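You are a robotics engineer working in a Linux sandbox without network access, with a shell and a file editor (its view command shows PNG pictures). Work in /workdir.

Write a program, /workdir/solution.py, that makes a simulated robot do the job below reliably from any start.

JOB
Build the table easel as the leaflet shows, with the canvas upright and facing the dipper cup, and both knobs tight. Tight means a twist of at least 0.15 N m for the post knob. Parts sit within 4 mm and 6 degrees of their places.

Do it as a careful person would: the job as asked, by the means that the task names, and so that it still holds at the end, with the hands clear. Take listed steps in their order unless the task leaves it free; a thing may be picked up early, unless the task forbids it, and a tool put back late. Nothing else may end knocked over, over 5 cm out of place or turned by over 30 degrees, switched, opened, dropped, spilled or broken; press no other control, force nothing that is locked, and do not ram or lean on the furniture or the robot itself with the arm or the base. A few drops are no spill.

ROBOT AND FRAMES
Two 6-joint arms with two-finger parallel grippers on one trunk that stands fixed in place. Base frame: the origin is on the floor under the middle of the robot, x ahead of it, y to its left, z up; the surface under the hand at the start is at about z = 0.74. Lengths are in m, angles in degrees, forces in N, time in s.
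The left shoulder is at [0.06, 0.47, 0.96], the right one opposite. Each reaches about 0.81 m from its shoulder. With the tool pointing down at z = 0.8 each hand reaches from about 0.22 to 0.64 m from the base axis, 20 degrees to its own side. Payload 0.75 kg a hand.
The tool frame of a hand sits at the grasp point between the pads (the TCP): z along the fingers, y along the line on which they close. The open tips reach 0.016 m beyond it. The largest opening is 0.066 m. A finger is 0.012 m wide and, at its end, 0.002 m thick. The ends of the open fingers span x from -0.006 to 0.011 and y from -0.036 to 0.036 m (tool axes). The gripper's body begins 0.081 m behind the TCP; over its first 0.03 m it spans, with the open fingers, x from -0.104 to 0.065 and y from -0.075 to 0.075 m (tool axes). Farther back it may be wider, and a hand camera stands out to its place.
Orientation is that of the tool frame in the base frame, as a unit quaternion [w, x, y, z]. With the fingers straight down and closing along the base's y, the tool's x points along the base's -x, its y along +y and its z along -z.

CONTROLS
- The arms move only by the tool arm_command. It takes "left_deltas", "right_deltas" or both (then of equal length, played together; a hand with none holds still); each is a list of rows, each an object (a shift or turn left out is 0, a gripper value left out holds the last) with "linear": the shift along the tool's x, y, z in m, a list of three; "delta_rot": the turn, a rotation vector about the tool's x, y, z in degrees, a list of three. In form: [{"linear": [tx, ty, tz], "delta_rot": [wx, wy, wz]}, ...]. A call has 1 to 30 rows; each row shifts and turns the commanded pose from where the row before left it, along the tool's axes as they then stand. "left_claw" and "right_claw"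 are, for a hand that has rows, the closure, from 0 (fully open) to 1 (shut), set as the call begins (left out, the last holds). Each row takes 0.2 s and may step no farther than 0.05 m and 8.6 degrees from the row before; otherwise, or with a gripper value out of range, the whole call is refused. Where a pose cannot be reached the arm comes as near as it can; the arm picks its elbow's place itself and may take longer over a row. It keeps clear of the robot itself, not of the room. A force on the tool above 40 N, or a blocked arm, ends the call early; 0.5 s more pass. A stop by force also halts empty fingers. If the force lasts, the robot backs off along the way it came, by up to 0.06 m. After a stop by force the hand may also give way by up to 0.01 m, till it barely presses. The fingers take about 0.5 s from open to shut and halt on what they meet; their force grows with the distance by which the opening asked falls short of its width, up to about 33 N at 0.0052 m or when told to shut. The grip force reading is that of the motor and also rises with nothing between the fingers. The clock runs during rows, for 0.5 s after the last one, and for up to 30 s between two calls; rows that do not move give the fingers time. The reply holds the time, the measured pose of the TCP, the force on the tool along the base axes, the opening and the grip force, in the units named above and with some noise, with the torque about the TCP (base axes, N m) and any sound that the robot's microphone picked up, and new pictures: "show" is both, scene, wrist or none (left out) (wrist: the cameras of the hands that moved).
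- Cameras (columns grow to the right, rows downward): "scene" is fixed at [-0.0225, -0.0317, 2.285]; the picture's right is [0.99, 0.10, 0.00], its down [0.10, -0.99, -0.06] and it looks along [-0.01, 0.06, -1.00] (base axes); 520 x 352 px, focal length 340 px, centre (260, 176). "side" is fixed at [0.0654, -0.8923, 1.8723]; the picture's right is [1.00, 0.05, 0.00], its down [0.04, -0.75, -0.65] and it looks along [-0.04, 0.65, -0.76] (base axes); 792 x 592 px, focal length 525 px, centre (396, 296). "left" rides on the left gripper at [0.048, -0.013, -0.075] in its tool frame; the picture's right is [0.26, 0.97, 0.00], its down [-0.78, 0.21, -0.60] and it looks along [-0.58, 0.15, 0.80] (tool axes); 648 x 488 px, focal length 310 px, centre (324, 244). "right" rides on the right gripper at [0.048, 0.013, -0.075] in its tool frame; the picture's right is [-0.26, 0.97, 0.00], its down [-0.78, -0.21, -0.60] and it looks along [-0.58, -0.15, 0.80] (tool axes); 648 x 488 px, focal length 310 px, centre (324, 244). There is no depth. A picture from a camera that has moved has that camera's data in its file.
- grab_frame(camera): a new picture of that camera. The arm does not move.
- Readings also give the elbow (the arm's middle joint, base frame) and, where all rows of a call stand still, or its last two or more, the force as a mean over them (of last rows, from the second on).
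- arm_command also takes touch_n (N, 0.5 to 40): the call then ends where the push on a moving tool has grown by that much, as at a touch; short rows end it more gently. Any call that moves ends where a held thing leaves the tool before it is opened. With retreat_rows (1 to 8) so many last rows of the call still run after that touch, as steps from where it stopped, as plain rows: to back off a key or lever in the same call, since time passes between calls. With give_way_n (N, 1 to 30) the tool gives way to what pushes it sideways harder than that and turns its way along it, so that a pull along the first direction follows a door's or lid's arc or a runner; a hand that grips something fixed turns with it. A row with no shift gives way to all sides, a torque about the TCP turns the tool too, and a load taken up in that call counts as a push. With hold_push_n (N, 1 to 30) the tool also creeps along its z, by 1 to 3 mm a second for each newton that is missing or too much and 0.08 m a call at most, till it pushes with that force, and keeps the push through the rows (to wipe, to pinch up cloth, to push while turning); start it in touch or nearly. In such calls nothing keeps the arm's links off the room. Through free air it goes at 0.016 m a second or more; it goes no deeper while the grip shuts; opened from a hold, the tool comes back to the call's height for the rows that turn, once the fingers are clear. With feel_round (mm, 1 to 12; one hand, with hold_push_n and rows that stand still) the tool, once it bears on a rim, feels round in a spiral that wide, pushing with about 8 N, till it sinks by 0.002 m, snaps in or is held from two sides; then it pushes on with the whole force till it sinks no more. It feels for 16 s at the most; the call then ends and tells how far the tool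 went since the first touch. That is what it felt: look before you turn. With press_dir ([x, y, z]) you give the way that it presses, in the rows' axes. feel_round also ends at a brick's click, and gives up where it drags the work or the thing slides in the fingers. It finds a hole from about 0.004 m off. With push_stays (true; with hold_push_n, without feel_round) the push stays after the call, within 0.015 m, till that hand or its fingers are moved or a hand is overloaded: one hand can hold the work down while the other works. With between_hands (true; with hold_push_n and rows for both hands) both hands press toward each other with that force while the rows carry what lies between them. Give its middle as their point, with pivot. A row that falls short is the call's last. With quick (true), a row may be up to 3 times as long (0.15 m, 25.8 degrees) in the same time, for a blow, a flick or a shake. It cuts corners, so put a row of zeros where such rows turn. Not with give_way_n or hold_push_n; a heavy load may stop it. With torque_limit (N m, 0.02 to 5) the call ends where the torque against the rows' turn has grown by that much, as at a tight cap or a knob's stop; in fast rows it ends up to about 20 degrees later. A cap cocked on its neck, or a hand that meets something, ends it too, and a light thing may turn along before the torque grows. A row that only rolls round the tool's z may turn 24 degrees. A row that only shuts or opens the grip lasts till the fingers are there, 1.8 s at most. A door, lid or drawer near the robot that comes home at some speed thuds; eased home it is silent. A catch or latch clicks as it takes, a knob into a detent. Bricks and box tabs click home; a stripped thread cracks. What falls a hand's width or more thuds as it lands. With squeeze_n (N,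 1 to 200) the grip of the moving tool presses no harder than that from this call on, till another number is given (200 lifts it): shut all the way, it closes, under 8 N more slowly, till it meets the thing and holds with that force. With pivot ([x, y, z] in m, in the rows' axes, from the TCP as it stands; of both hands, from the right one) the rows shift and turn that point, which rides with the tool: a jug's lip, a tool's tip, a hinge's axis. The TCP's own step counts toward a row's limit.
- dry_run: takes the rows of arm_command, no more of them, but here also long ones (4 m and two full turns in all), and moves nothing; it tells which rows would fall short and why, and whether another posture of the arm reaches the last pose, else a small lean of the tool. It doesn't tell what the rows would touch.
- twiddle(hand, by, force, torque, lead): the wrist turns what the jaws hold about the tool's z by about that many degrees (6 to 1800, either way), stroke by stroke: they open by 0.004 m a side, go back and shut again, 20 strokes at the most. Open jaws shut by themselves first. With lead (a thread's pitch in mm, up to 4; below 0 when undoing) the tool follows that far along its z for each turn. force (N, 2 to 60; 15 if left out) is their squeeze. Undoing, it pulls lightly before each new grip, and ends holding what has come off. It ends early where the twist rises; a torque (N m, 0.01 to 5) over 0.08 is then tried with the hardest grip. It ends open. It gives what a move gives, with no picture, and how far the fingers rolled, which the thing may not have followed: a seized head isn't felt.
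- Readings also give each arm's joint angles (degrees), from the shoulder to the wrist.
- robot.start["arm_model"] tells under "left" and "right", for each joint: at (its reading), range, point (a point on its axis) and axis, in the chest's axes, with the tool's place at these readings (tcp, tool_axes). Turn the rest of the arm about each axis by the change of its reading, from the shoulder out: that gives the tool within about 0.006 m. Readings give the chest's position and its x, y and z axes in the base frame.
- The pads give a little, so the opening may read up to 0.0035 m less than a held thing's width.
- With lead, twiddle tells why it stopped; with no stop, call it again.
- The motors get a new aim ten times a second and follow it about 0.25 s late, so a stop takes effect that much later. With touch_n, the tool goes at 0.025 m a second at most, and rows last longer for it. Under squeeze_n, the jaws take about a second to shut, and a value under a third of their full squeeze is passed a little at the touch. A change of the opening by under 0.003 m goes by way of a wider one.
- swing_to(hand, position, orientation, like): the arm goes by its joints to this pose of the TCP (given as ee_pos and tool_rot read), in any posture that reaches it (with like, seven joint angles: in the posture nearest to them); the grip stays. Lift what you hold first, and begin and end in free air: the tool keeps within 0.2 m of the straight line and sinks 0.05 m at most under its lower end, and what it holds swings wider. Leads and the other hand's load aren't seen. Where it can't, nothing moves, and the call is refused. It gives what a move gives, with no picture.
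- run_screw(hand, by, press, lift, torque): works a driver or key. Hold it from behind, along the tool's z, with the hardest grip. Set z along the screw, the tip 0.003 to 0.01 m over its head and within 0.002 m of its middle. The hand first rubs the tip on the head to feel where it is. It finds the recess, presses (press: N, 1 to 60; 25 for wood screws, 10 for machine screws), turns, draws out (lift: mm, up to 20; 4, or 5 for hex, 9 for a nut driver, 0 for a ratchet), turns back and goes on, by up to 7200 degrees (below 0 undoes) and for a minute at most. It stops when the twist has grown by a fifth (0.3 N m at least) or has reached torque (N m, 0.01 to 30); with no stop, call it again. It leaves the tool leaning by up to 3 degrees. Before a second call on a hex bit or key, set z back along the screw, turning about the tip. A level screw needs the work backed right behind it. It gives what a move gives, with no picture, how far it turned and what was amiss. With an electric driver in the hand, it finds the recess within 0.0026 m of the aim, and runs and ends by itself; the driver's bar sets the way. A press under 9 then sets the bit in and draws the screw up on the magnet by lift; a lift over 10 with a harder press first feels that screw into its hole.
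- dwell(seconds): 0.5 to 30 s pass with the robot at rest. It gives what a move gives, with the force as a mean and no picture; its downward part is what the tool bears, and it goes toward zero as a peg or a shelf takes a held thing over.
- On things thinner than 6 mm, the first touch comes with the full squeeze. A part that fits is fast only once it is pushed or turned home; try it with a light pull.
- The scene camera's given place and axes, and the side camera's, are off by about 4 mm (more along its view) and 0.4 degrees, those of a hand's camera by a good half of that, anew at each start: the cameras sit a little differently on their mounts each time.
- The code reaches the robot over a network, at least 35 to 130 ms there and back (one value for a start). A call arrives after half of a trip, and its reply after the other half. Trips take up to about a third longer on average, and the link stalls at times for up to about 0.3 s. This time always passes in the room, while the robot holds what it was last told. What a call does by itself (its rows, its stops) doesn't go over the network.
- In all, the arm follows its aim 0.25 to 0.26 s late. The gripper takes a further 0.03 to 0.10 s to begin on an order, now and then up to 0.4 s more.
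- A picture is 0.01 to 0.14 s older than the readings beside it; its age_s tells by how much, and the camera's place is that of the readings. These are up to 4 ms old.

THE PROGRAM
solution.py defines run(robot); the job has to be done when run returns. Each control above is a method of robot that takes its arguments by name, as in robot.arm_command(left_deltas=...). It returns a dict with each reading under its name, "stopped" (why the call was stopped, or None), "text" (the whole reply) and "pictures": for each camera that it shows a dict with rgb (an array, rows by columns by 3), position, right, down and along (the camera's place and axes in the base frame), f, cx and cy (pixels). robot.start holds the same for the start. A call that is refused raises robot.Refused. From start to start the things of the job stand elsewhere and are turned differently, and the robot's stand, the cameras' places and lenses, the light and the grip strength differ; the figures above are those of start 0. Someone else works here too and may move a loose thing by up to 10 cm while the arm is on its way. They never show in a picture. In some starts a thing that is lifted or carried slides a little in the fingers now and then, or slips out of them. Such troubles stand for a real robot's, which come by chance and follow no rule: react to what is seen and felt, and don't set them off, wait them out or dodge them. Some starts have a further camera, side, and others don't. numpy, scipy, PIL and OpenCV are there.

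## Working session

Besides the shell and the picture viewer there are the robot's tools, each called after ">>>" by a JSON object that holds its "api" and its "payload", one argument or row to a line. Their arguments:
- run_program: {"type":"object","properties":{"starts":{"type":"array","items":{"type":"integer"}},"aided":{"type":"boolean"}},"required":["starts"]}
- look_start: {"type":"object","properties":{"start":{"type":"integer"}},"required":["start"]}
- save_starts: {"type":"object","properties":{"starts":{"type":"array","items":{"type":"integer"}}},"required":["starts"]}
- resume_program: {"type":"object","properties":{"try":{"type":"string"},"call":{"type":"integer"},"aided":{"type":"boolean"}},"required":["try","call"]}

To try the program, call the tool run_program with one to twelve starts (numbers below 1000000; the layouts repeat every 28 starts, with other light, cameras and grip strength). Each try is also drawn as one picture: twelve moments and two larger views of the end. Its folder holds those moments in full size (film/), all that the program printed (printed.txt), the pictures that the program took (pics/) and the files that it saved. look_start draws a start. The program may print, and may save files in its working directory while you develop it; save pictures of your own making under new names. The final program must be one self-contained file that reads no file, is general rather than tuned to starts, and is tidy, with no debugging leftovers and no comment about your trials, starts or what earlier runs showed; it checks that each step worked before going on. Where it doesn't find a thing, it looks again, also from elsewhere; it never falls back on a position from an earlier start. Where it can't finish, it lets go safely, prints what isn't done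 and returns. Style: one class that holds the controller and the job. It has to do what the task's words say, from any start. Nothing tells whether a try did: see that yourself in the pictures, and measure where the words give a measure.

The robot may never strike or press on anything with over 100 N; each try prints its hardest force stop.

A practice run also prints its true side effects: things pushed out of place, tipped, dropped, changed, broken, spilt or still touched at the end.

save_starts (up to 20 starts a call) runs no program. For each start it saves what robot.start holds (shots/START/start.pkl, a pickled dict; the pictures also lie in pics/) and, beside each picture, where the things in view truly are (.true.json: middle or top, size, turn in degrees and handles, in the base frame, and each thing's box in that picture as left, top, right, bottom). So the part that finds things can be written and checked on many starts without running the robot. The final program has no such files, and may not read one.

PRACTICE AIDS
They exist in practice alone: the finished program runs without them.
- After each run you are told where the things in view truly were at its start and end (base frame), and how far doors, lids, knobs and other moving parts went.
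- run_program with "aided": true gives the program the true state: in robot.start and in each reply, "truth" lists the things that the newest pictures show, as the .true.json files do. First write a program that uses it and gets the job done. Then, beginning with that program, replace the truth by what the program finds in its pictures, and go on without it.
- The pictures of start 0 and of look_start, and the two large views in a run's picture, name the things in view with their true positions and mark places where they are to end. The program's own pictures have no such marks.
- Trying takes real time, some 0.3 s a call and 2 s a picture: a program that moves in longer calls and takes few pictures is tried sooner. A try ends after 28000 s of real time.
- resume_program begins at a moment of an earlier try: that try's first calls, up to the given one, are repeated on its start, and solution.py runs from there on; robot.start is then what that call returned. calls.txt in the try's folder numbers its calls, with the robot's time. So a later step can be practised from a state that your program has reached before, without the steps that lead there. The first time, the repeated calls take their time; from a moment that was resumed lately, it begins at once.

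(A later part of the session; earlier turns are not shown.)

```bash
cd /workdir && cat src/a_geometry.py src/b_arm.py src/c_models.py
```

```text
"""Builds the table easel with two arms, guided by the two hand cameras.

Lengths are in millimetres and angles in degrees; a pose is a 4 x 4 matrix.
"""
import contextlib
import functools
import itertools
import operator
from types import SimpleNamespace as Record

import cv2
import numpy as np
from scipy.linalg import block_diag
from scipy.optimize import least_squares
from scipy.spatial.distance import cdist
from scipy.spatial.transform import Rotation

TABLE = 740.0
X, Y, Z = 0, 1, 2
first, second = operator.itemgetter(0), operator.itemgetter(1)


# ---------------------------------------------------------------- poses

def turn(axis, degrees):
    """Rotations about a coordinate axis, one for each angle given."""
    angle = np.radians(np.asarray(degrees, float))
    i, j = (axis + 1) % 3, (axis + 2) % 3
    pose = np.zeros(angle.shape + (4, 4))
    pose[..., axis, axis] = pose[..., 3, 3] = 1
    pose[..., i, i] = pose[..., j, j] = np.cos(angle)
    pose[..., j, i] = np.sin(angle)
    pose[..., i, j] = -np.sin(angle)
    return pose


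def shift(x, y, z):
    offset = np.stack(np.broadcast_arrays(x, y, z), -1)
    pose = np.tile(np.eye(4), offset.shape[:-1] + (1, 1))
    pose[..., :3, 3] = offset
    return pose


def twist(motion):
    """The pose for a shift followed by a rotation vector."""
    motion = np.array(motion, float)
    pose = shift(motion[..., 0], motion[..., 1], motion[..., 2])
    rotations = Rotation.from_rotvec(motion[..., 3:].reshape(-1, 3), degrees=True)
    pose[..., :3, :3] = rotations.as_matrix().reshape(pose.shape[:-2] + (3, 3))
    return pose


def untwist(pose):
    rotations = Rotation.from_matrix(pose[..., :3, :3].reshape(-1, 3, 3))
    vectors = rotations.as_rotvec(degrees=True).reshape(pose.shape[:-2] + (3,))
    return np.concatenate([pose[..., :3, 3], vectors], -1)


def inv(pose):
    return np.linalg.inv(pose)


def apply(pose, points):
    return points @ np.swapaxes(pose[..., :3, :3], -1, -2) + pose[..., None, :3, 3]


def norm(vectors):
    return np.sqrt(np.einsum("...i,...i", vectors, vectors))


def unit(vectors):
    return vectors / (norm(vectors)[..., None] + 1e-9)


def wrap(degrees):
    return (degrees + 180) % 360 - 180


def heading(pose):
    return np.degrees(np.arctan2(pose[..., 1, 0], pose[..., 0, 0]))


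def on_table(x, y, yaw):
    return shift(x, y, TABLE) @ turn(Z, yaw)


def grid(*axes):
    """All combinations of the given values, one in each row."""
    return np.array(list(itertools.product(*map(np.atleast_1d, axes))), float)


def span(limit, step):
    return np.arange(-(limit // step), limit // step + 1) * step


def batches(count, size):
    return [slice(i, i + size) for i in range(0, count, size)]


def sample(items, count):
    """At most so many of the items, evenly spread."""
    items = list(items)
    return items[::len(items) // count + 1]


def beyond_boxes(columns, boxes):
    """By axis, box and point: how far points, given as columns, lie outside the boxes."""
    low, high = boxes.T[0::2, :, None], boxes.T[1::2, :, None]
    return np.maximum(low - columns[:, None], columns[:, None] - high)


# ---------------------------------------------------------------- the arms

HANDS = ("left", "right")
SIDE = {"left": -1, "right": 1}
SHOULDER = {"left": (60, 470, 960), "right": (60, -470, 960)}
CAMERA = {"left": twist([47.6, -12.6, -74.8, -31.16, -23.97, 72.48]),
          "right": twist([47.6, 12.6, -74.8, -25.67, -33.37, 100.87])}
LOWEST = np.array([-60, -95, 24, -168, -100, -168])
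HIGHEST = np.array([150, 69, 160, 168, 121, 168])
PARKED = np.array([10.0, -30, 95, 0, 100, 0])
TRAVEL = np.array([7, 7, 6, 3, 3, 1.5])  # how far a degree of each joint moves hand or load
FULL_OPENING = 66.0
PAD = (3.0, 0.0, 6.0)
STAND_ZONES = np.array([(-400, 180, -800, 800, 0, 845), (-400, 185, 350, 590, 0, 865),
                        (-400, 185, -590, -350, 0, 865), (-400, 145, 385, 555, 0, 1010),
                        (-400, 145, -555, -385, 0, 1010), (-400, 20, -80, 80, 0, 2000)])

# One finger, y counted outward from its pad: two convex pieces as its camera sees it.
FINGER_OUTLINE = (
    np.array([(-2, 0, 16), (8, 0, 16), (8, 2, 16), (-14, 2, -60), (18, 24, -32), (-10, 60, -60)]),
    np.array([(4, 2, -30), (24, 27, -40), (28, 26, -49), (0, 3, -60), (0, 60, -60)]))
# Balls (x, y, z, radius) that fill a finger, and the rest of the right hand.
FINGER_BALLS = np.array([
    (0, 2, 14, 2), (6, 2, 14, 2), (0, 3, 7, 4), (7, 3, 7, 4), (-1, 5, -3, 6), (8, 5, -3, 6),
    (-1, 8, -15, 8), (10, 8, -15, 8), (-2, 13, -30, 12), (14, 13, -30, 12),
    (-8, 16, -48, 15), (17, 16, -44, 15)], float)
HAND_BALLS = np.vstack([
    grid((-8, 8), span(60, 15), -81, 17),
    grid((50, 60), 13, (-77, -88), 9), [(32, 13, -85, 7)],
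    [(x, y, z, 11) for x, z in ((-99, -113), (-103, -120), (-85, -120), (-74, -129), (-55, -126))
     for y in (-11, 0, 11)],
    [(-14, 0, -112, 30), (-5, 0, -145, 32), (0, 0, -175, 36), (0, 0, -205, 42)]])


def links(hand, joints):
    """Poses of the upper arm, the forearm and the tool."""
    side, q = SIDE[hand], np.moveaxis(np.asarray(joints, float), -1, 0)
    upper = shift(*SHOULDER[hand]) @ turn(Z, side * q[0]) @ turn(Y, q[1])
    fore = upper @ shift(60, 0, 300) @ turn(Y, q[2] - 90)
    wrist = fore @ shift(300, 0, 0) @ turn(X, side * q[3]) @ turn(Y, q[4]) @ turn(X, side * q[5])
    return upper, fore, wrist @ shift(200, 0, 0) @ turn(Y, 90)


def tool_pose(hand, joints):
    return links(hand, joints)[2]


def joint_angles(hand, tool, bend):
    """Joints for tool poses, with the wrist bent up (-1) or down (+1); NaN out of reach."""
    side, upper, fore = SIDE[hand], np.hypot(60, 300), 300.0
    wrist = tool[..., :3, 3] - 200 * tool[..., :3, 2] - SHOULDER[hand]
    cosine = (norm(wrist) ** 2 - upper ** 2 - fore ** 2) / (2 * upper * fore)
    elbow = np.arccos(np.where(abs(cosine) <= 1, cosine, np.nan))
    crank = np.arctan2(60, 300)
    swivel = np.degrees(np.arctan2(wrist[..., 1], wrist[..., 0]))
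    q2 = np.degrees(np.arctan2(norm(wrist[..., :2]), wrist[..., 2]) - crank
                    - np.arctan2(fore * np.sin(elbow), upper + fore * np.cos(elbow)))
    q3 = np.degrees(elbow + crank)
    m = turn(Y, 90 - q2 - q3) @ turn(Z, -swivel) @ tool @ turn(Y, -90)
    q4 = np.degrees(np.arctan2(bend * m[..., 1, 0], -bend * m[..., 2, 0]))
    q5 = np.degrees(np.arccos(np.clip(m[..., 0, 0], -1, 1))) * bend
    q6 = np.degrees(np.arctan2(bend * m[..., 0, 1], bend * m[..., 0, 2]))
    return np.stack([side * swivel, q2, q3, side * q4, q5, side * q6], -1)


def slack(joints):
    """Degrees left to the nearest joint limit or to a straight wrist; below 0 if unusable."""
    room = np.minimum(joints - LOWEST, HIGHEST - joints).min(-1)
    return np.nan_to_num(np.minimum(room, abs(joints[..., 4]) - 14), nan=-1.0)


def lag(hand, joints, way):
    """How far the soft joints come to rest from their aim after turning the given way."""
    upper, fore, tool = links(hand, joints)
    shoulder, elbow, wrist = upper[:3, 3], fore[:3, 3], tool[:3, 3] - 200 * tool[:3, 2]
    roll = SIDE[hand] * np.array([fore[:3, 0], tool[:3, 2]])
    pitch = (fore @ turn(X, SIDE[hand] * joints[3]))[:3, 1]
    axes = np.array([(0, 0, 1), upper[:3, 1], upper[:3, 1], roll[0], pitch, roll[1]])
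    pivots = np.array([shoulder, shoulder, elbow, wrist, wrist, wrist])
    weights = ((2, 7.8, 0.3 * shoulder + 0.7 * elbow), (3, 7.4, 0.45 * elbow + 0.55 * wrist),
               (6, 6.4, wrist + tool[:3, :3] @ (-12, 0, 75)))
    load = np.zeros(6)
    for bearers, newtons, centre in weights:
        load[:bearers] += (np.cross(centre - pivots, (0, 0, -newtons / 1000)) * axes).sum(1)[:bearers]
    sag = (0, .15, .15, 0, -.1, 0) + load * (0, .148, .087, 1.1, .9, 2)
    friction = (.14, .2, .05, .24, .24, .2) + abs(load) * (0, .094, .148, .2, 0, 0)
    return sag - way * friction


def hand_balls(hand, opening):
    finger = FINGER_BALLS + (0, opening / 2, 0, 0)
    return np.vstack([finger, finger * (1, -1, 1, 1), HAND_BALLS * (1, SIDE[hand], 1, 1)])


def moved_balls(pose, balls):
    centres = apply(pose, balls[:, :3])
    return np.concatenate([centres, np.broadcast_to(balls[:, 3:], centres.shape[:-1] + (1,))], -1)


def stand_gap(hand, joints, opening):
    """How far the hand stays out of the zones that the robot keeps clear round its own stand."""
    side = opening / 2
    corners = np.vstack([
        grid((-6, 11), (-side - 3, side + 3), 16, 0), grid((-20, 26), (-side - 25, side + 25), -45, 0),
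        grid((-20, 20), span(75, 75), -81, 0), hand_balls(hand, opening)[-21:]])
    points = apply(tool_pose(hand, joints), corners[:, :3])
    beyond = beyond_boxes(points.reshape(-1, 3).T, STAND_ZONES).max(0).min(0)
    return (beyond.reshape(points.shape[:-1]) - corners[:, 3]).min(-1)


# ---------------------------------------------------------------- shapes of the things
# A box is (x0, x1, y0, y1, z0, z1). An edge is (start, end, facing, bulge): it shows only from the
# side that it faces, and with a bulge it is the outline of a cylinder round the line given.

def edge(start, end, facing=(0, 0, 0), bulge=0):
    return [(start, end, facing, bulge)]


def rim(box, z):
    corners = [(box[0], box[2], z), (box[1], box[2], z), (box[1], box[3], z), (box[0], box[3], z)]
    return sum((edge(corners[i - 1], corners[i]) for i in range(4)), [])


def uprights(box):
    return sum((edge((x, y, box[4]), (x, y, box[5])) for x in box[:2] for y in box[2:4]), [])


def wireframe(box):
    return rim(box, box[4]) + rim(box, box[5]) + uprights(box)


def ring(x, y, z, radius, facing=0):
    """A level circle; facing 1 or -1 keeps only its near or its far half."""
    angles = np.linspace(0, 2 * np.pi, 21)
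    rays = np.c_[np.cos(angles), np.sin(angles), 0 * angles]
    points = (x, y, z) + radius * 1.004 * rays
    return sum((edge(points[i], points[i + 1], facing * (rays[i] + rays[i + 1]))
                for i in range(20)), [])


def flanks(radius, z0, z1):
    return sum((edge((0, 0, z0), (0, 0, z1), bulge=side * radius) for side in (-1, 1)), [])


def block(half_x, half_y, z0, z1, x=0, y=0):
    return (x - half_x, x + half_x, y - half_y, y + half_y, z0, z1)


def carve(box, pockets):
    """The boxes that are left of a box with the pockets cut out."""
    pieces = [list(box)]
    for pocket in pockets:
        rest = []
        for piece in pieces:
            if any(pocket[i] >= piece[i + 1] or pocket[i + 1] <= piece[i] for i in (0, 2, 4)):
                rest.append(piece)
                continue
            for i in range(6):
                if (pocket[i] - piece[i]) * (-1) ** i > 0:
                    rest.append(piece[:i ^ 1] + [pocket[i]] + piece[(i ^ 1) + 1:])
                    piece[i] = pocket[i]
        pieces = rest
    return pieces


def shape(edges, bounds, solids=None, spacing=3.0, rounding=0.0, **traits):
    """A model: points along its edges with the outer faces that they lie on, boxes that bound it
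    and boxes that block the view."""
    rows = []
    for start, end, facing, bulge in edges:
        line = np.subtract(end, start)
        count = max(1, int(norm(line) / spacing))
        weight = min(1.0, (6 / count) ** 0.8)
        rows += [[*(start + line * (i + 1) / (count + 1)), *unit(line), *facing, bulge, weight]
                 for i in range(count)]
    rows, bounds = np.array(rows), np.array(bounds, float)
    balls = []
    for low, high in zip(bounds[:, 0::2], bounds[:, 1::2]):
        radius = min(high - low) / 2
        cells = [np.linspace(a + radius, b - radius, int(np.ceil((b - a) / radius / 1.6 - 0.3)))
                 for a, b in zip(low, high)]
        balls.append(grid(*cells, radius))
    low, high = bounds[:, 0::2].min(0), bounds[:, 1::2].max(0)
    faces = 1.0 * np.isclose(rows[:, :3], high) - np.isclose(rows[:, :3], low)
    return Record(points=rows[:, :3], along=rows[:, 3:6], facing=rows[:, 6:9], bulge=rows[:, 9],
                  faces=faces, rounding=rounding * (norm(faces) > 1.1),
                  weight=rows[:, 10], bounds=bounds, balls=np.vstack(balls),
                  solids=bounds if solids is None else np.array(solids, float),
                  middle=(low + high) / 2, size=high - low, **traits)


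def carved(body, pockets, **traits):
    edges = wireframe(body)
    for pocket in pockets:
        edges += wireframe(pocket)
    open_ended = [pocket[:4] + (pocket[4] or -1, pocket[5] + 1) for pocket in pockets]
    return shape(edges, [body], carve(body, open_ended), **traits)


POSTS_AT = (-80, 80)
POST_LINE = 22.0
PLATE, BLOCK_TOP = 20.3, 37.7
WOOD_LENGTH, POST_LENGTH = 186.0, 210.0
RECESS_AT = -44.0


def foot_shape():
    boxes = [block(109.9, 74.9, 5, PLATE)]
    boxes += [block(17.7, 29.6, PLATE, BLOCK_TOP, x, POST_LINE) for x in POSTS_AT]
    edges = sum(map(wireframe, boxes), []) + ring(0, RECESS_AT, PLATE, 20.3)
    for x in POSTS_AT:
        edges += rim(block(7.3, 7.3, 0, 0, x, POST_LINE), BLOCK_TOP)
    return shape(edges, boxes, spacing=4.0, period=360)


def post_shape():
    wood, stud = block(7, 7, 0, WOOD_LENGTH), block(3, 3, WOOD_LENGTH, POST_LENGTH)
    shaft, ends = block(7, 7, 2, WOOD_LENGTH - 3.3), block(5.6, 5.6, 0, WOOD_LENGTH)
    edges = wireframe(shaft) + rim(ends, 0) + rim(ends, WOOD_LENGTH)
    return shape(edges + flanks(2.85, WOOD_LENGTH, POST_LENGTH - 3), [wood, stud], [shaft, ends],
                 spacing=2.0, period=90)


def rail_shape():
    body = block(100, 12, 0, 12)
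    return shape(wireframe(body) + ring(-80, 0, 12, 3.6) + ring(80, 0, 12, 3.6), [body], period=180)


def round_shape(bore, *drums):
    """Cylinders (radius, z0, z1), the widest first and with a bore in its top."""
    radius, _, height = drums[0]
    edges = ring(0, 0, height, radius) + ring(0, 0, height, bore)
    cores = []
    for r, z0, z1 in drums:
        edges += ring(0, 0, z0, r, 1) + flanks(r, z0, z1)
        cores += [block(r * a, r * b, z0, z1) for a, b in ((.95, .26), (.7, .7), (.26, .95))]
    bounds = [block(radius * a, radius * b, 0, height) for a, b in ((1, .4), (.75, .75), (.4, 1))]
    return shape(edges, bounds, cores, period=15)


def leaflet_shape():
    """A sheet that leans back on its stand, filled out with steps."""
    corners = [(-210, -96, 1), (210, -96, 1), (210, 57, 265), (-210, 57, 265)]
    edges = sum((edge(corners[i - 1], corners[i]) for i in range(4)), [])
    steps = np.array([(-210, 210, -97 + 19 * i, 97, 0, 33.3 * (i + 1)) for i in range(8)])
    return shape(edges, steps, steps + (2, -2, 22, -36, 0, -2), spacing=8.0, period=360)


def holes(y, height):
    return [block(7.5, 7.5, 0, height, x, y) for x in POSTS_AT]


SHAPES = {
    "foot": foot_shape(),
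    "post": post_shape(),
    "collar": carved(block(13, 13, 0, 26), [block(7.7, 7.7, 0, 26)], spacing=2.0, rounding=1.0,
                     period=90),
    "ledge": carved(block(100, 24, 0, 16), holes(10, 16) + [
        block(61, 9, 11.5, 16, y=10), block(90, 6, 12, 16, y=-12)], period=360),
    "canvas": carved(block(60, 8, 0, 90), [], period=360),
    "clamp": carved(block(100, 14, 0, 16), holes(0, 16) + [block(61, 9, 0, 4)], period=180),
    "rail": rail_shape(),
    "knob": round_shape(3.45, (12.75, 4.7, 16), (8, 0, 4.7)),
    "cup": round_shape(18.2, (19, 0, 28)),
    "leaflet": leaflet_shape(),
    "holder": carved(block(60, 40, 0, 26), [block(8, 8, 6, 26, x) for x in (-35, 35)], period=180),
    "rest": carved(block(50, 30, 0, 16), [], period=180),
}


def obstacle(*boxes):
    boxes = np.array(boxes, float)
    low, high = boxes[:, 0::2].min(0), boxes[:, 1::2].max(0)
    model = Record(bounds=boxes, solids=boxes[:0], middle=(low + high) / 2, size=high - low)
    return Record(kind="obstacle", shape=model, pose=np.eye(4), seat=None)


TABLE_TOP = obstacle((-400, 1500, -1500, 1500, 0, TABLE))
PLATFORM = obstacle((-400, 168, -800, 800, 0, 830))
UNSEEN = obstacle((170, 1000, -900, 900, 0, 960), (570, 1000, -900, 900, 0, 1010))


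def gaps(balls, things):
    """For each set of balls, the least distance to the things, up to 40."""
    columns = np.ascontiguousarray(balls.reshape(-1, 4).T)
    centres, radii = columns[:3], columns[3]
    least = np.full(len(radii), 40.0)
    for thing in things:
        axes, model = thing.pose[:3, :3], thing.shape
        middle, reach = axes @ model.middle + thing.pose[:3, 3], abs(axes) @ model.size / 2 + 40
        near = np.arange(len(radii))
        for axis in (Z, Y, X):
            near = near[abs(centres[axis, near] - middle[axis]) - radii[near] < reach[axis]]
        if len(near):
            local = axes.T @ (centres[:, near] - thing.pose[:3, 3:])
            squares = (np.maximum(beyond_boxes(local, model.bounds), 0) ** 2).sum(0).min(0)
            least[near] = np.minimum(least[near], np.sqrt(squares) - radii[near])
    return least.reshape(balls.shape[:-1]).min(-1)


def gaps_between(balls, others):
    """For each set of balls, the least distance to the other balls."""
    apart = (cdist(others[:, :3], balls[..., :3].reshape(-1, 3)) - others[:, 3:]).min(0)
    return (apart.reshape(balls.shape[:-1]) - balls[..., 3]).min(-1)


def gap_to(thing, others, poses=None):
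    """The least distance from a thing, at its own pose or at each of these, to the others."""
    return gaps(moved_balls(thing.pose if poses is None else poses, thing.shape.balls), others)
```

```bash
cd /workdir && cat src/d_vision.py src/d_xsearch.py
```

```text
# ---------------------------------------------------------------- seeing

# How firmly a camera or a thing is held: the inverse of its play along and about its own axes.
STEADY, ADRIFT, UNKNOWN, ASKEW, ON_TABLE, ON_SITE, MOUNTED, BETWEEN_PADS = (
    np.diag(1 / np.array(play)) for play in (
        (.25, .25, .25, .07, .07, .07), (2, 2, 2, .4, .4, .4), (30, 30, 30, 8, 8, 8),
        (4, 4, 4, 2, 2, 2), (8, 8, .7, .2, .2, 8), (3, 3, 1.5, .4, .4, 1.5), (.4, .4, .5, .4, .4, 1.5),
        (2, .7, 2, .6, 2, .6)))
GRAZING = 0.12


def project(view, points):
    """Pixels of points given in the camera's frame."""
    return points[..., :2] / np.maximum(points[..., 2:], 5) * view.focal + view.centre


def finger_free(view, mount, opening):
    """The pixels that the hand's own fingers leave free."""
    covered = np.zeros(view.image.shape[:2], np.uint8)
    for piece, side in itertools.product(FINGER_OUTLINE, (-1, 1)):
        pixels = project(view, apply(inv(mount), (piece + (0, opening / 2, 0)) * (1, side, 1)))
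        cv2.fillConvexPoly(covered, cv2.convexHull(pixels.round().astype(np.int32)), 1)
    return cv2.dilate(covered, np.ones((13, 13), np.uint8)) == 0


def blocked(points, eye, things, balls):
    """Which points are hidden from the eye by the things or by the balls."""
    rays = points - eye

    def meeting(centres, radii):
        ahead = (centres - eye) @ unit(rays).T
        depth = np.clip(ahead, 0, norm(rays))
        return (norm(centres - eye) ** 2 - radii ** 2)[:, None] < depth * (2 * ahead - depth)

    hidden = meeting(balls[:, :3], balls[:, 3] + 2).any(0) if len(balls) else np.zeros(len(rays), bool)
    middles = np.array([thing.pose[:3] @ (*thing.shape.middle, 1) for thing in things])
    reaches = norm(np.array([thing.shape.size for thing in things])) / 2
    for thing, near in zip(things, meeting(middles, reaches)):
        if near.any():
            axes, boxes = thing.pose[:3, :3].T, thing.shape.solids
            start, way = axes @ (eye - thing.pose[:3, 3]), (axes @ rays[near].T)[:, None] + 1e-9
            a, b = ((corner - start).T[..., None] / way
                    for corner in (boxes[:, 0::2] + 0.03, boxes[:, 1::2] - 0.03))
            enter, leave = np.minimum(a, b).max(0), np.maximum(a, b).min(0)
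            hidden[near] |= ((leave > np.maximum(enter, 0)) & (enter < 1)).any(0)
    return hidden


def outline(view, thing, scene):
    """The thing's edge points that the view should show, with their pixels and normals there.
    Of a face that is seen at a grazing angle, only the silhouette counts."""
    model, relative = thing.shape, inv(view.pose) @ thing.pose
    sight = unit(inv(relative)[:3, 3] - model.points)
    aside, aspect = unit(np.cross(model.along, sight)), model.faces * sight
    silhouette = (aspect < 0).any(1)
    sharp = model.points + model.bulge[:, None] * aside
    outward = np.where(silhouette[:, None], aside * (aside * model.faces).sum(1)[:, None], model.faces)
    points = sharp + model.rounding[:, None] * (unit(outward) - model.faces)
    seen = apply(relative, points)
    pixels = project(view, seen)
    height, width = view.free.shape
    shown = ((seen[:, 2] > 20) & (pixels > 4).all(1) & (pixels < (width - 5, height - 5)).all(1)
             & ((model.facing * sight).sum(1) >= 0)
             & (silhouette | ~((aspect > 0) & (aspect < GRAZING)).any(1)))
    shown[shown] = view.free[tuple(pixels[shown].round().astype(int).T[::-1])]
    screens = [thing] + [other for other in scene if other is not thing]
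    shown[shown] = ~blocked(apply(thing.pose, sharp[shown]), view.pose[:3, 3], screens, view.balls)
    ahead = project(view, apply(relative, points + model.along)) - pixels
    shown &= norm(ahead) > 0.1
    return Record(points=points[shown], along=model.along[shown], pixels=pixels[shown],
                  weight=(model.weight * np.minimum(norm(ahead), 1))[shown],
                  normals=unit(ahead[shown, ::-1] * (-1, 1)))


def seek_edges(view, pixels, normals, reach):
    """Offsets along the normals to the best edge within reach, and the edges' contrast."""
    steps = np.arange(-reach - 1, reach + 1.01, 0.5)
    colours = 0
    for aside in (-1.5, 0, 1.5):
        spots = (pixels + aside * normals[:, ::-1] * (1, -1))[:, None]
        spots = (spots + steps[:, None] * normals[:, None]).astype(np.float32)
        colours = colours + 1.0 * cv2.remap(view.image, spots, None, cv2.INTER_LINEAR,
                                            borderMode=cv2.BORDER_REPLICATE)
    slope = norm(colours[:, 2:] - colours[:, :-2]) / 1.73 / (colours.mean((1, 2))[:, None] + 75)
    before, here, after, steps = slope[:, :-2], slope[:, 1:-1], slope[:, 2:], steps[2:-2]
    merit = ((here >= before) & (here > after)) * np.minimum(here, 0.15 + 0.1 * here)
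    best = np.arange(len(pixels)), (merit * np.exp(-0.8 * (steps / reach) ** 2)).argmax(1)
    curve = np.minimum(before[best] - 2 * here[best] + after[best], -1e-6)
    return steps[best[1]] + 0.25 * np.clip((before[best] - after[best]) / curve, -1, 1), merit[best]


def edge_maps(image, free, spread):
    """Edge strength in per cent, for each of twelve directions of the edge's normal."""
    light = np.log(image.astype(np.float32) + 25)
    gx, gy = (cv2.Sobel(light, cv2.CV_32F, *order) / 8 for order in ((1, 0), (0, 1)))
    xx, xy, yy = (np.einsum("ijk,ijk->ij", a, b) for a, b in ((gx, gx), (gx, gy), (gy, gy)))
    strength = np.minimum(1000 * np.sqrt(xx + yy), 100) * free
    direction, brush = np.arctan2(2 * xy, xx - yy), np.ones((spread, spread), np.uint8)
    maps = (strength * np.clip(4 * np.cos(direction - k * np.pi / 6) - 2.6, 0, 1) for k in range(12))
    return np.array([cv2.GaussianBlur(cv2.dilate(m.astype(np.uint8), brush), (0, 0), 1) for m in maps])


def direction_bin(along):
    return np.round(np.arctan2(along[..., 0], -along[..., 1]) * 12 / np.pi).astype(int) % 12


def hunt(views, things, frame, motions, scene):
    """Of these small motions in the given frame, the one that lays the things best on the
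    pictures' edges."""
    moves = frame @ twist(motions) @ inv(frame)
    merit = -0.05 * norm(motions)
    for view, thing in itertools.product(views, things):
        seen = outline(view, thing, scene)
        if view.maps is None:
            view.maps = edge_maps(view.image, view.free, 3)
        stride = len(seen.points) // 150 + 1
        points, along, weight = seen.points[::stride], seen.along[::stride], seen.weight[::stride]
        for some in batches(len(moves), 500):
            relative = inv(view.pose) @ moves[some] @ thing.pose
            pixels = project(view, apply(relative, points))
            ways = direction_bin(project(view, apply(relative, points + along)) - pixels)
            at = np.clip(pixels.round().astype(int), 0, np.array(view.free.shape[::-1]) - 1)
            merit[some] += view.maps[ways, at[..., 1], at[..., 0]] @ weight * stride / 100
    return moves[merit.argmax()]


def carried_over(pose):
    """The matrix that turns a small motion of a frame into that of another frame at this pose."""
    back = pose[:3, :3].T
    lever = np.radians(back @ np.cross(pose[:3, 3], np.eye(3)))
    return np.block([[back, lever], [0 * back, back]])


def fit(views, loose, scene, reaches=(5, 4, 3, 2, 2), view_holds=None):
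    """Lays the things' edges on the pictures. `loose` pairs each thing with how firmly it is held:
    to its seat if the foot comes first, else to its present pose.
    Sets each thing's `support`, the share of its edges that were found, and
    `doubt`, the covariance of its pose."""
    items = [thing for thing, _ in loose] + list(views)
    firm = block_diag(*(hold for _, hold in loose), *(view_holds or [STEADY] * len(views)))
    seated = [i for i, (thing, _) in enumerate(loose)
              if thing.seat is not None and items[0].kind == "foot"]
    expected = np.array([item.pose for item in items])
    for reach in reaches:
        marks = []
        for i, j in itertools.product(range(len(loose)), range(len(loose), len(items))):
            seen = outline(items[j], items[i], scene)
            if len(seen.points):
                offsets, contrast = seek_edges(items[j], seen.pixels, seen.normals, reach)
                seen.pixels += offsets[:, None] * seen.normals
                seen.clear = np.clip(contrast / 0.07, 0, 1) ** 2
                marks.append((i, j, seen))
        for _ in range(3):
            ties = np.eye(len(firm))
            for i in seated:
                expected[i] = items[0].pose @ items[i].seat
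                ties[6 * i:6 * i + 6, :6] = -carried_over(items[i].seat)
            strain = untwist(inv(expected) @ np.array([item.pose for item in items])).ravel()
            ties = firm @ ties
            normal, pull = ties.T @ ties, -ties.T @ firm @ strain
            for i, j, seen in marks:
                view, relative = items[j], inv(items[j].pose) @ items[i].pose
                points = apply(relative, seen.points)
                seen.error = ((seen.pixels - project(view, points)) * seen.normals).sum(1)
                slant = (seen.normals * points[:, :2]).sum(1) / points[:, 2]
                push = np.c_[seen.normals, -slant] * view.focal / points[:, 2:]
                local = push @ relative[:3, :3]
                rates = np.c_[local, np.radians(np.cross(seen.points, local)),
                              -push, -np.radians(np.cross(points, push))]
                weight = seen.weight * seen.clear / (1 + (seen.error / (0.3 * reach)) ** 2)
                at = np.r_[6 * i:6 * i + 6, 6 * j:6 * j + 6]
                normal[np.ix_(at, at)] += rates.T @ (rates * weight[:, None])
                pull[at] += rates.T @ (weight * seen.error)
            for item, step in zip(items, np.linalg.solve(normal, pull).reshape(-1, 6)):
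                item.pose = item.pose @ twist(step)
    doubt = inv(normal)
    for i, (thing, _) in enumerate(loose):
        own = [seen for k, _, seen in marks if k == i]
        thing.shown = sum(seen.weight.sum() for seen in own)
        found = sum(seen.weight @ (seen.clear * (abs(seen.error) < 1.2)) for seen in own)
        thing.support = found / (thing.shown + 2)
        thing.doubt = doubt[6 * i:6 * i + 6, 6 * i:6 * i + 6]


# ---------------------------------------------------------------- searching the table

CELL = 2.0
CELLS = np.dstack(np.meshgrid(np.arange(150, 830, CELL), span(700, CELL), indexing="ij"))
UPRIGHT = 12


def edge_mosaic(views, level):
    """How well the views agree on an edge at each cell of a level plane: a map for each of twelve
    level directions and one for upright edges."""
    spots = np.dstack([CELLS, np.full(CELLS.shape[:2], TABLE + level)]).astype(np.float32)
    total = np.zeros((13,) + spots.shape[:2], np.float32)
    count = np.full(spots.shape[:2], 0.15, np.float32)
    for view in views:
        pixels = project(view, apply(inv(view.pose).astype(np.float32), spots)).astype(np.float32)
        free = cv2.erode(cv2.remap(view.free.astype(np.uint8), pixels, None, cv2.INTER_NEAREST),
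                         np.ones((3, 3), np.uint8))
        rays = spots - view.pose[:3, 3].astype(np.float32)
        weight = free * np.clip((650 - norm(rays)) / 250, 0, 1)
        x, y, width, height = cv2.boundingRect((weight > 0).astype(np.uint8))
        if width and height:
            part = np.s_[..., y:y + height, x:x + width]
            rays = rays[part[1:]]
            plan = cv2.remap(view.image, pixels[part[1:]], None, cv2.INTER_LINEAR)
            maps = edge_maps(plan, 1, 2).astype(np.int8)
            maps -= np.roll(maps, 6, axis=0) // 2
            radial = np.take_along_axis(maps, direction_bin(rays[None, ..., 1::-1]), 0)
            for layer, added in zip(total[part], [*maps, *radial]):
                layer += added * weight[part]
            count[part] += weight[part]
    return np.array([np.round(layer / count).astype(np.int8) for layer in total])


def mosaics(views):
    return functools.cache(functools.partial(edge_mosaic, views))


def table_front(mosaic):
    """Where the table begins: at the last of the edges that run right across before the robot."""
    across = np.median(mosaic(0)[6, :80, 150:-150], axis=1)
    return CELLS[np.flatnonzero(across > 45).max(initial=0), 0, X]


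def template(model, lying):
    """Points of a model that show from above when it lies this way, with directions and weights."""
    thing = Record(shape=model, pose=lying)
    points, along = apply(lying, model.points), model.along @ lying[:3, :3].T
    shown = np.mean([~blocked(points, np.array([x, y, 900]), [thing], [])
                     for x, y in grid((-250, 250), (-250, 250))], axis=0)
    level = (abs(along[:, 2]) < 0.3) & (shown > 0.6) & ~model.facing.any(1) & (model.bulge == 0)
    upright = (abs(along[:, 2]) > 0.99) & (points[:, 2] > 40) & (model.bulge == 0)
    weight = np.sqrt(model.weight) * (level + 0.5 * upright)
    picks = np.searchsorted(np.cumsum(weight), np.linspace(0, weight.sum(), 82)[1:-1])
    return points[picks], along[picks]


def likely_poses(mosaic, model, lying, count):
    """The poses at which a model that lies this way fits the table's edge mosaics best."""
    points, along = template(model, lying)
    reach = norm(points[:, :2]).max()
    period = model.period if is_level(lying) else 360
    yaws = np.arange(0, period, min(15, np.degrees(4 / reach)))
    border = int(reach / CELL) + 1
    rows, columns = CELLS.shape[:2]
    levels = [6 * round(z / 6) if z < 40 else 24 * round(z / 24) for z in points[:, 2]]
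    best, best_yaw = np.zeros((2, rows, columns), np.float32)
    for yaw in yaws:
        offsets = border - np.round(apply(turn(Z, yaw), points) / CELL).astype(int)
        ways = direction_bin(apply(turn(Z, yaw), along)[:, 1::-1])
        ways[abs(along[:, 2]) > 0.9] = UPRIGHT
        merit = np.zeros((rows + 2 * border, columns + 2 * border), np.int16)
        for z, way, (i, j, _) in zip(levels, ways, offsets):
            merit[i:i + rows, j:j + columns] += mosaic(z)[way]
        merit = merit[border:-border, border:-border] / np.float32(100 * len(points))
        best_yaw[merit > best] = yaw
        best = np.maximum(best, merit)
    apart = 9 + 2 * int(reach / 25)
    peaks = np.argwhere((best == cv2.dilate(best, np.ones((apart, apart), np.uint8))) & (best > 0))
    peaks = peaks[np.argsort(-best[tuple(peaks.T)])[:count]]
    return [(best[i, j], on_table(*CELLS[i, j], best_yaw[i, j]) @ lying) for i, j in peaks]


def is_level(pose):
    return pose[Z, Z] > 0.999


def roll_of(pose):
    """The quarter turns about its x axis by which a thing lies rolled over, in degrees."""
    return 90 * np.round(np.degrees(np.arctan2(pose[Z, Y], pose[Z, Z])) / 90)


def lying_poses(model, rolls, pitches=0, heights=0):
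    """Poses of a model over a level spot: rolled over, propped up at one end or lying on something."""
    roll, pitch, height = grid(rolls, pitches, heights).T
    poses = turn(Y, pitch) @ turn(X, roll) @ shift(*-model.middle)
    return shift(0, 0, height - apply(poses, model.points)[..., Z].min(-1)) @ poses


def support_at(pose):
    """How firmly its support holds a thing at this pose."""
    return ON_TABLE if is_level(pose) else ASKEW


def best_views(views, thing, scene, count=6):
    return sorted(views, key=lambda view: -outline(view, thing, scene).weight.sum())[:count]


def colour_of(views, thing, points, scene):
    """The colour at these points of a thing, in proportion to the middling colour of each picture."""
    points, colours = apply(thing.pose, points), []
    for view in views:
        pixels = project(view, apply(inv(view.pose), points)).round().astype(int)
        shown = ((pixels >= 0) & (pixels < view.free.shape[::-1])).all(1)
        shown &= ~blocked(points, view.pose[:3, 3], scene + [thing], view.balls)
        at = tuple(pixels[shown].T[::-1])
        colours.append(view.image[at][view.free[at]] / np.median(view.image[view.free][::17], axis=0))
    return np.vstack(colours)
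```

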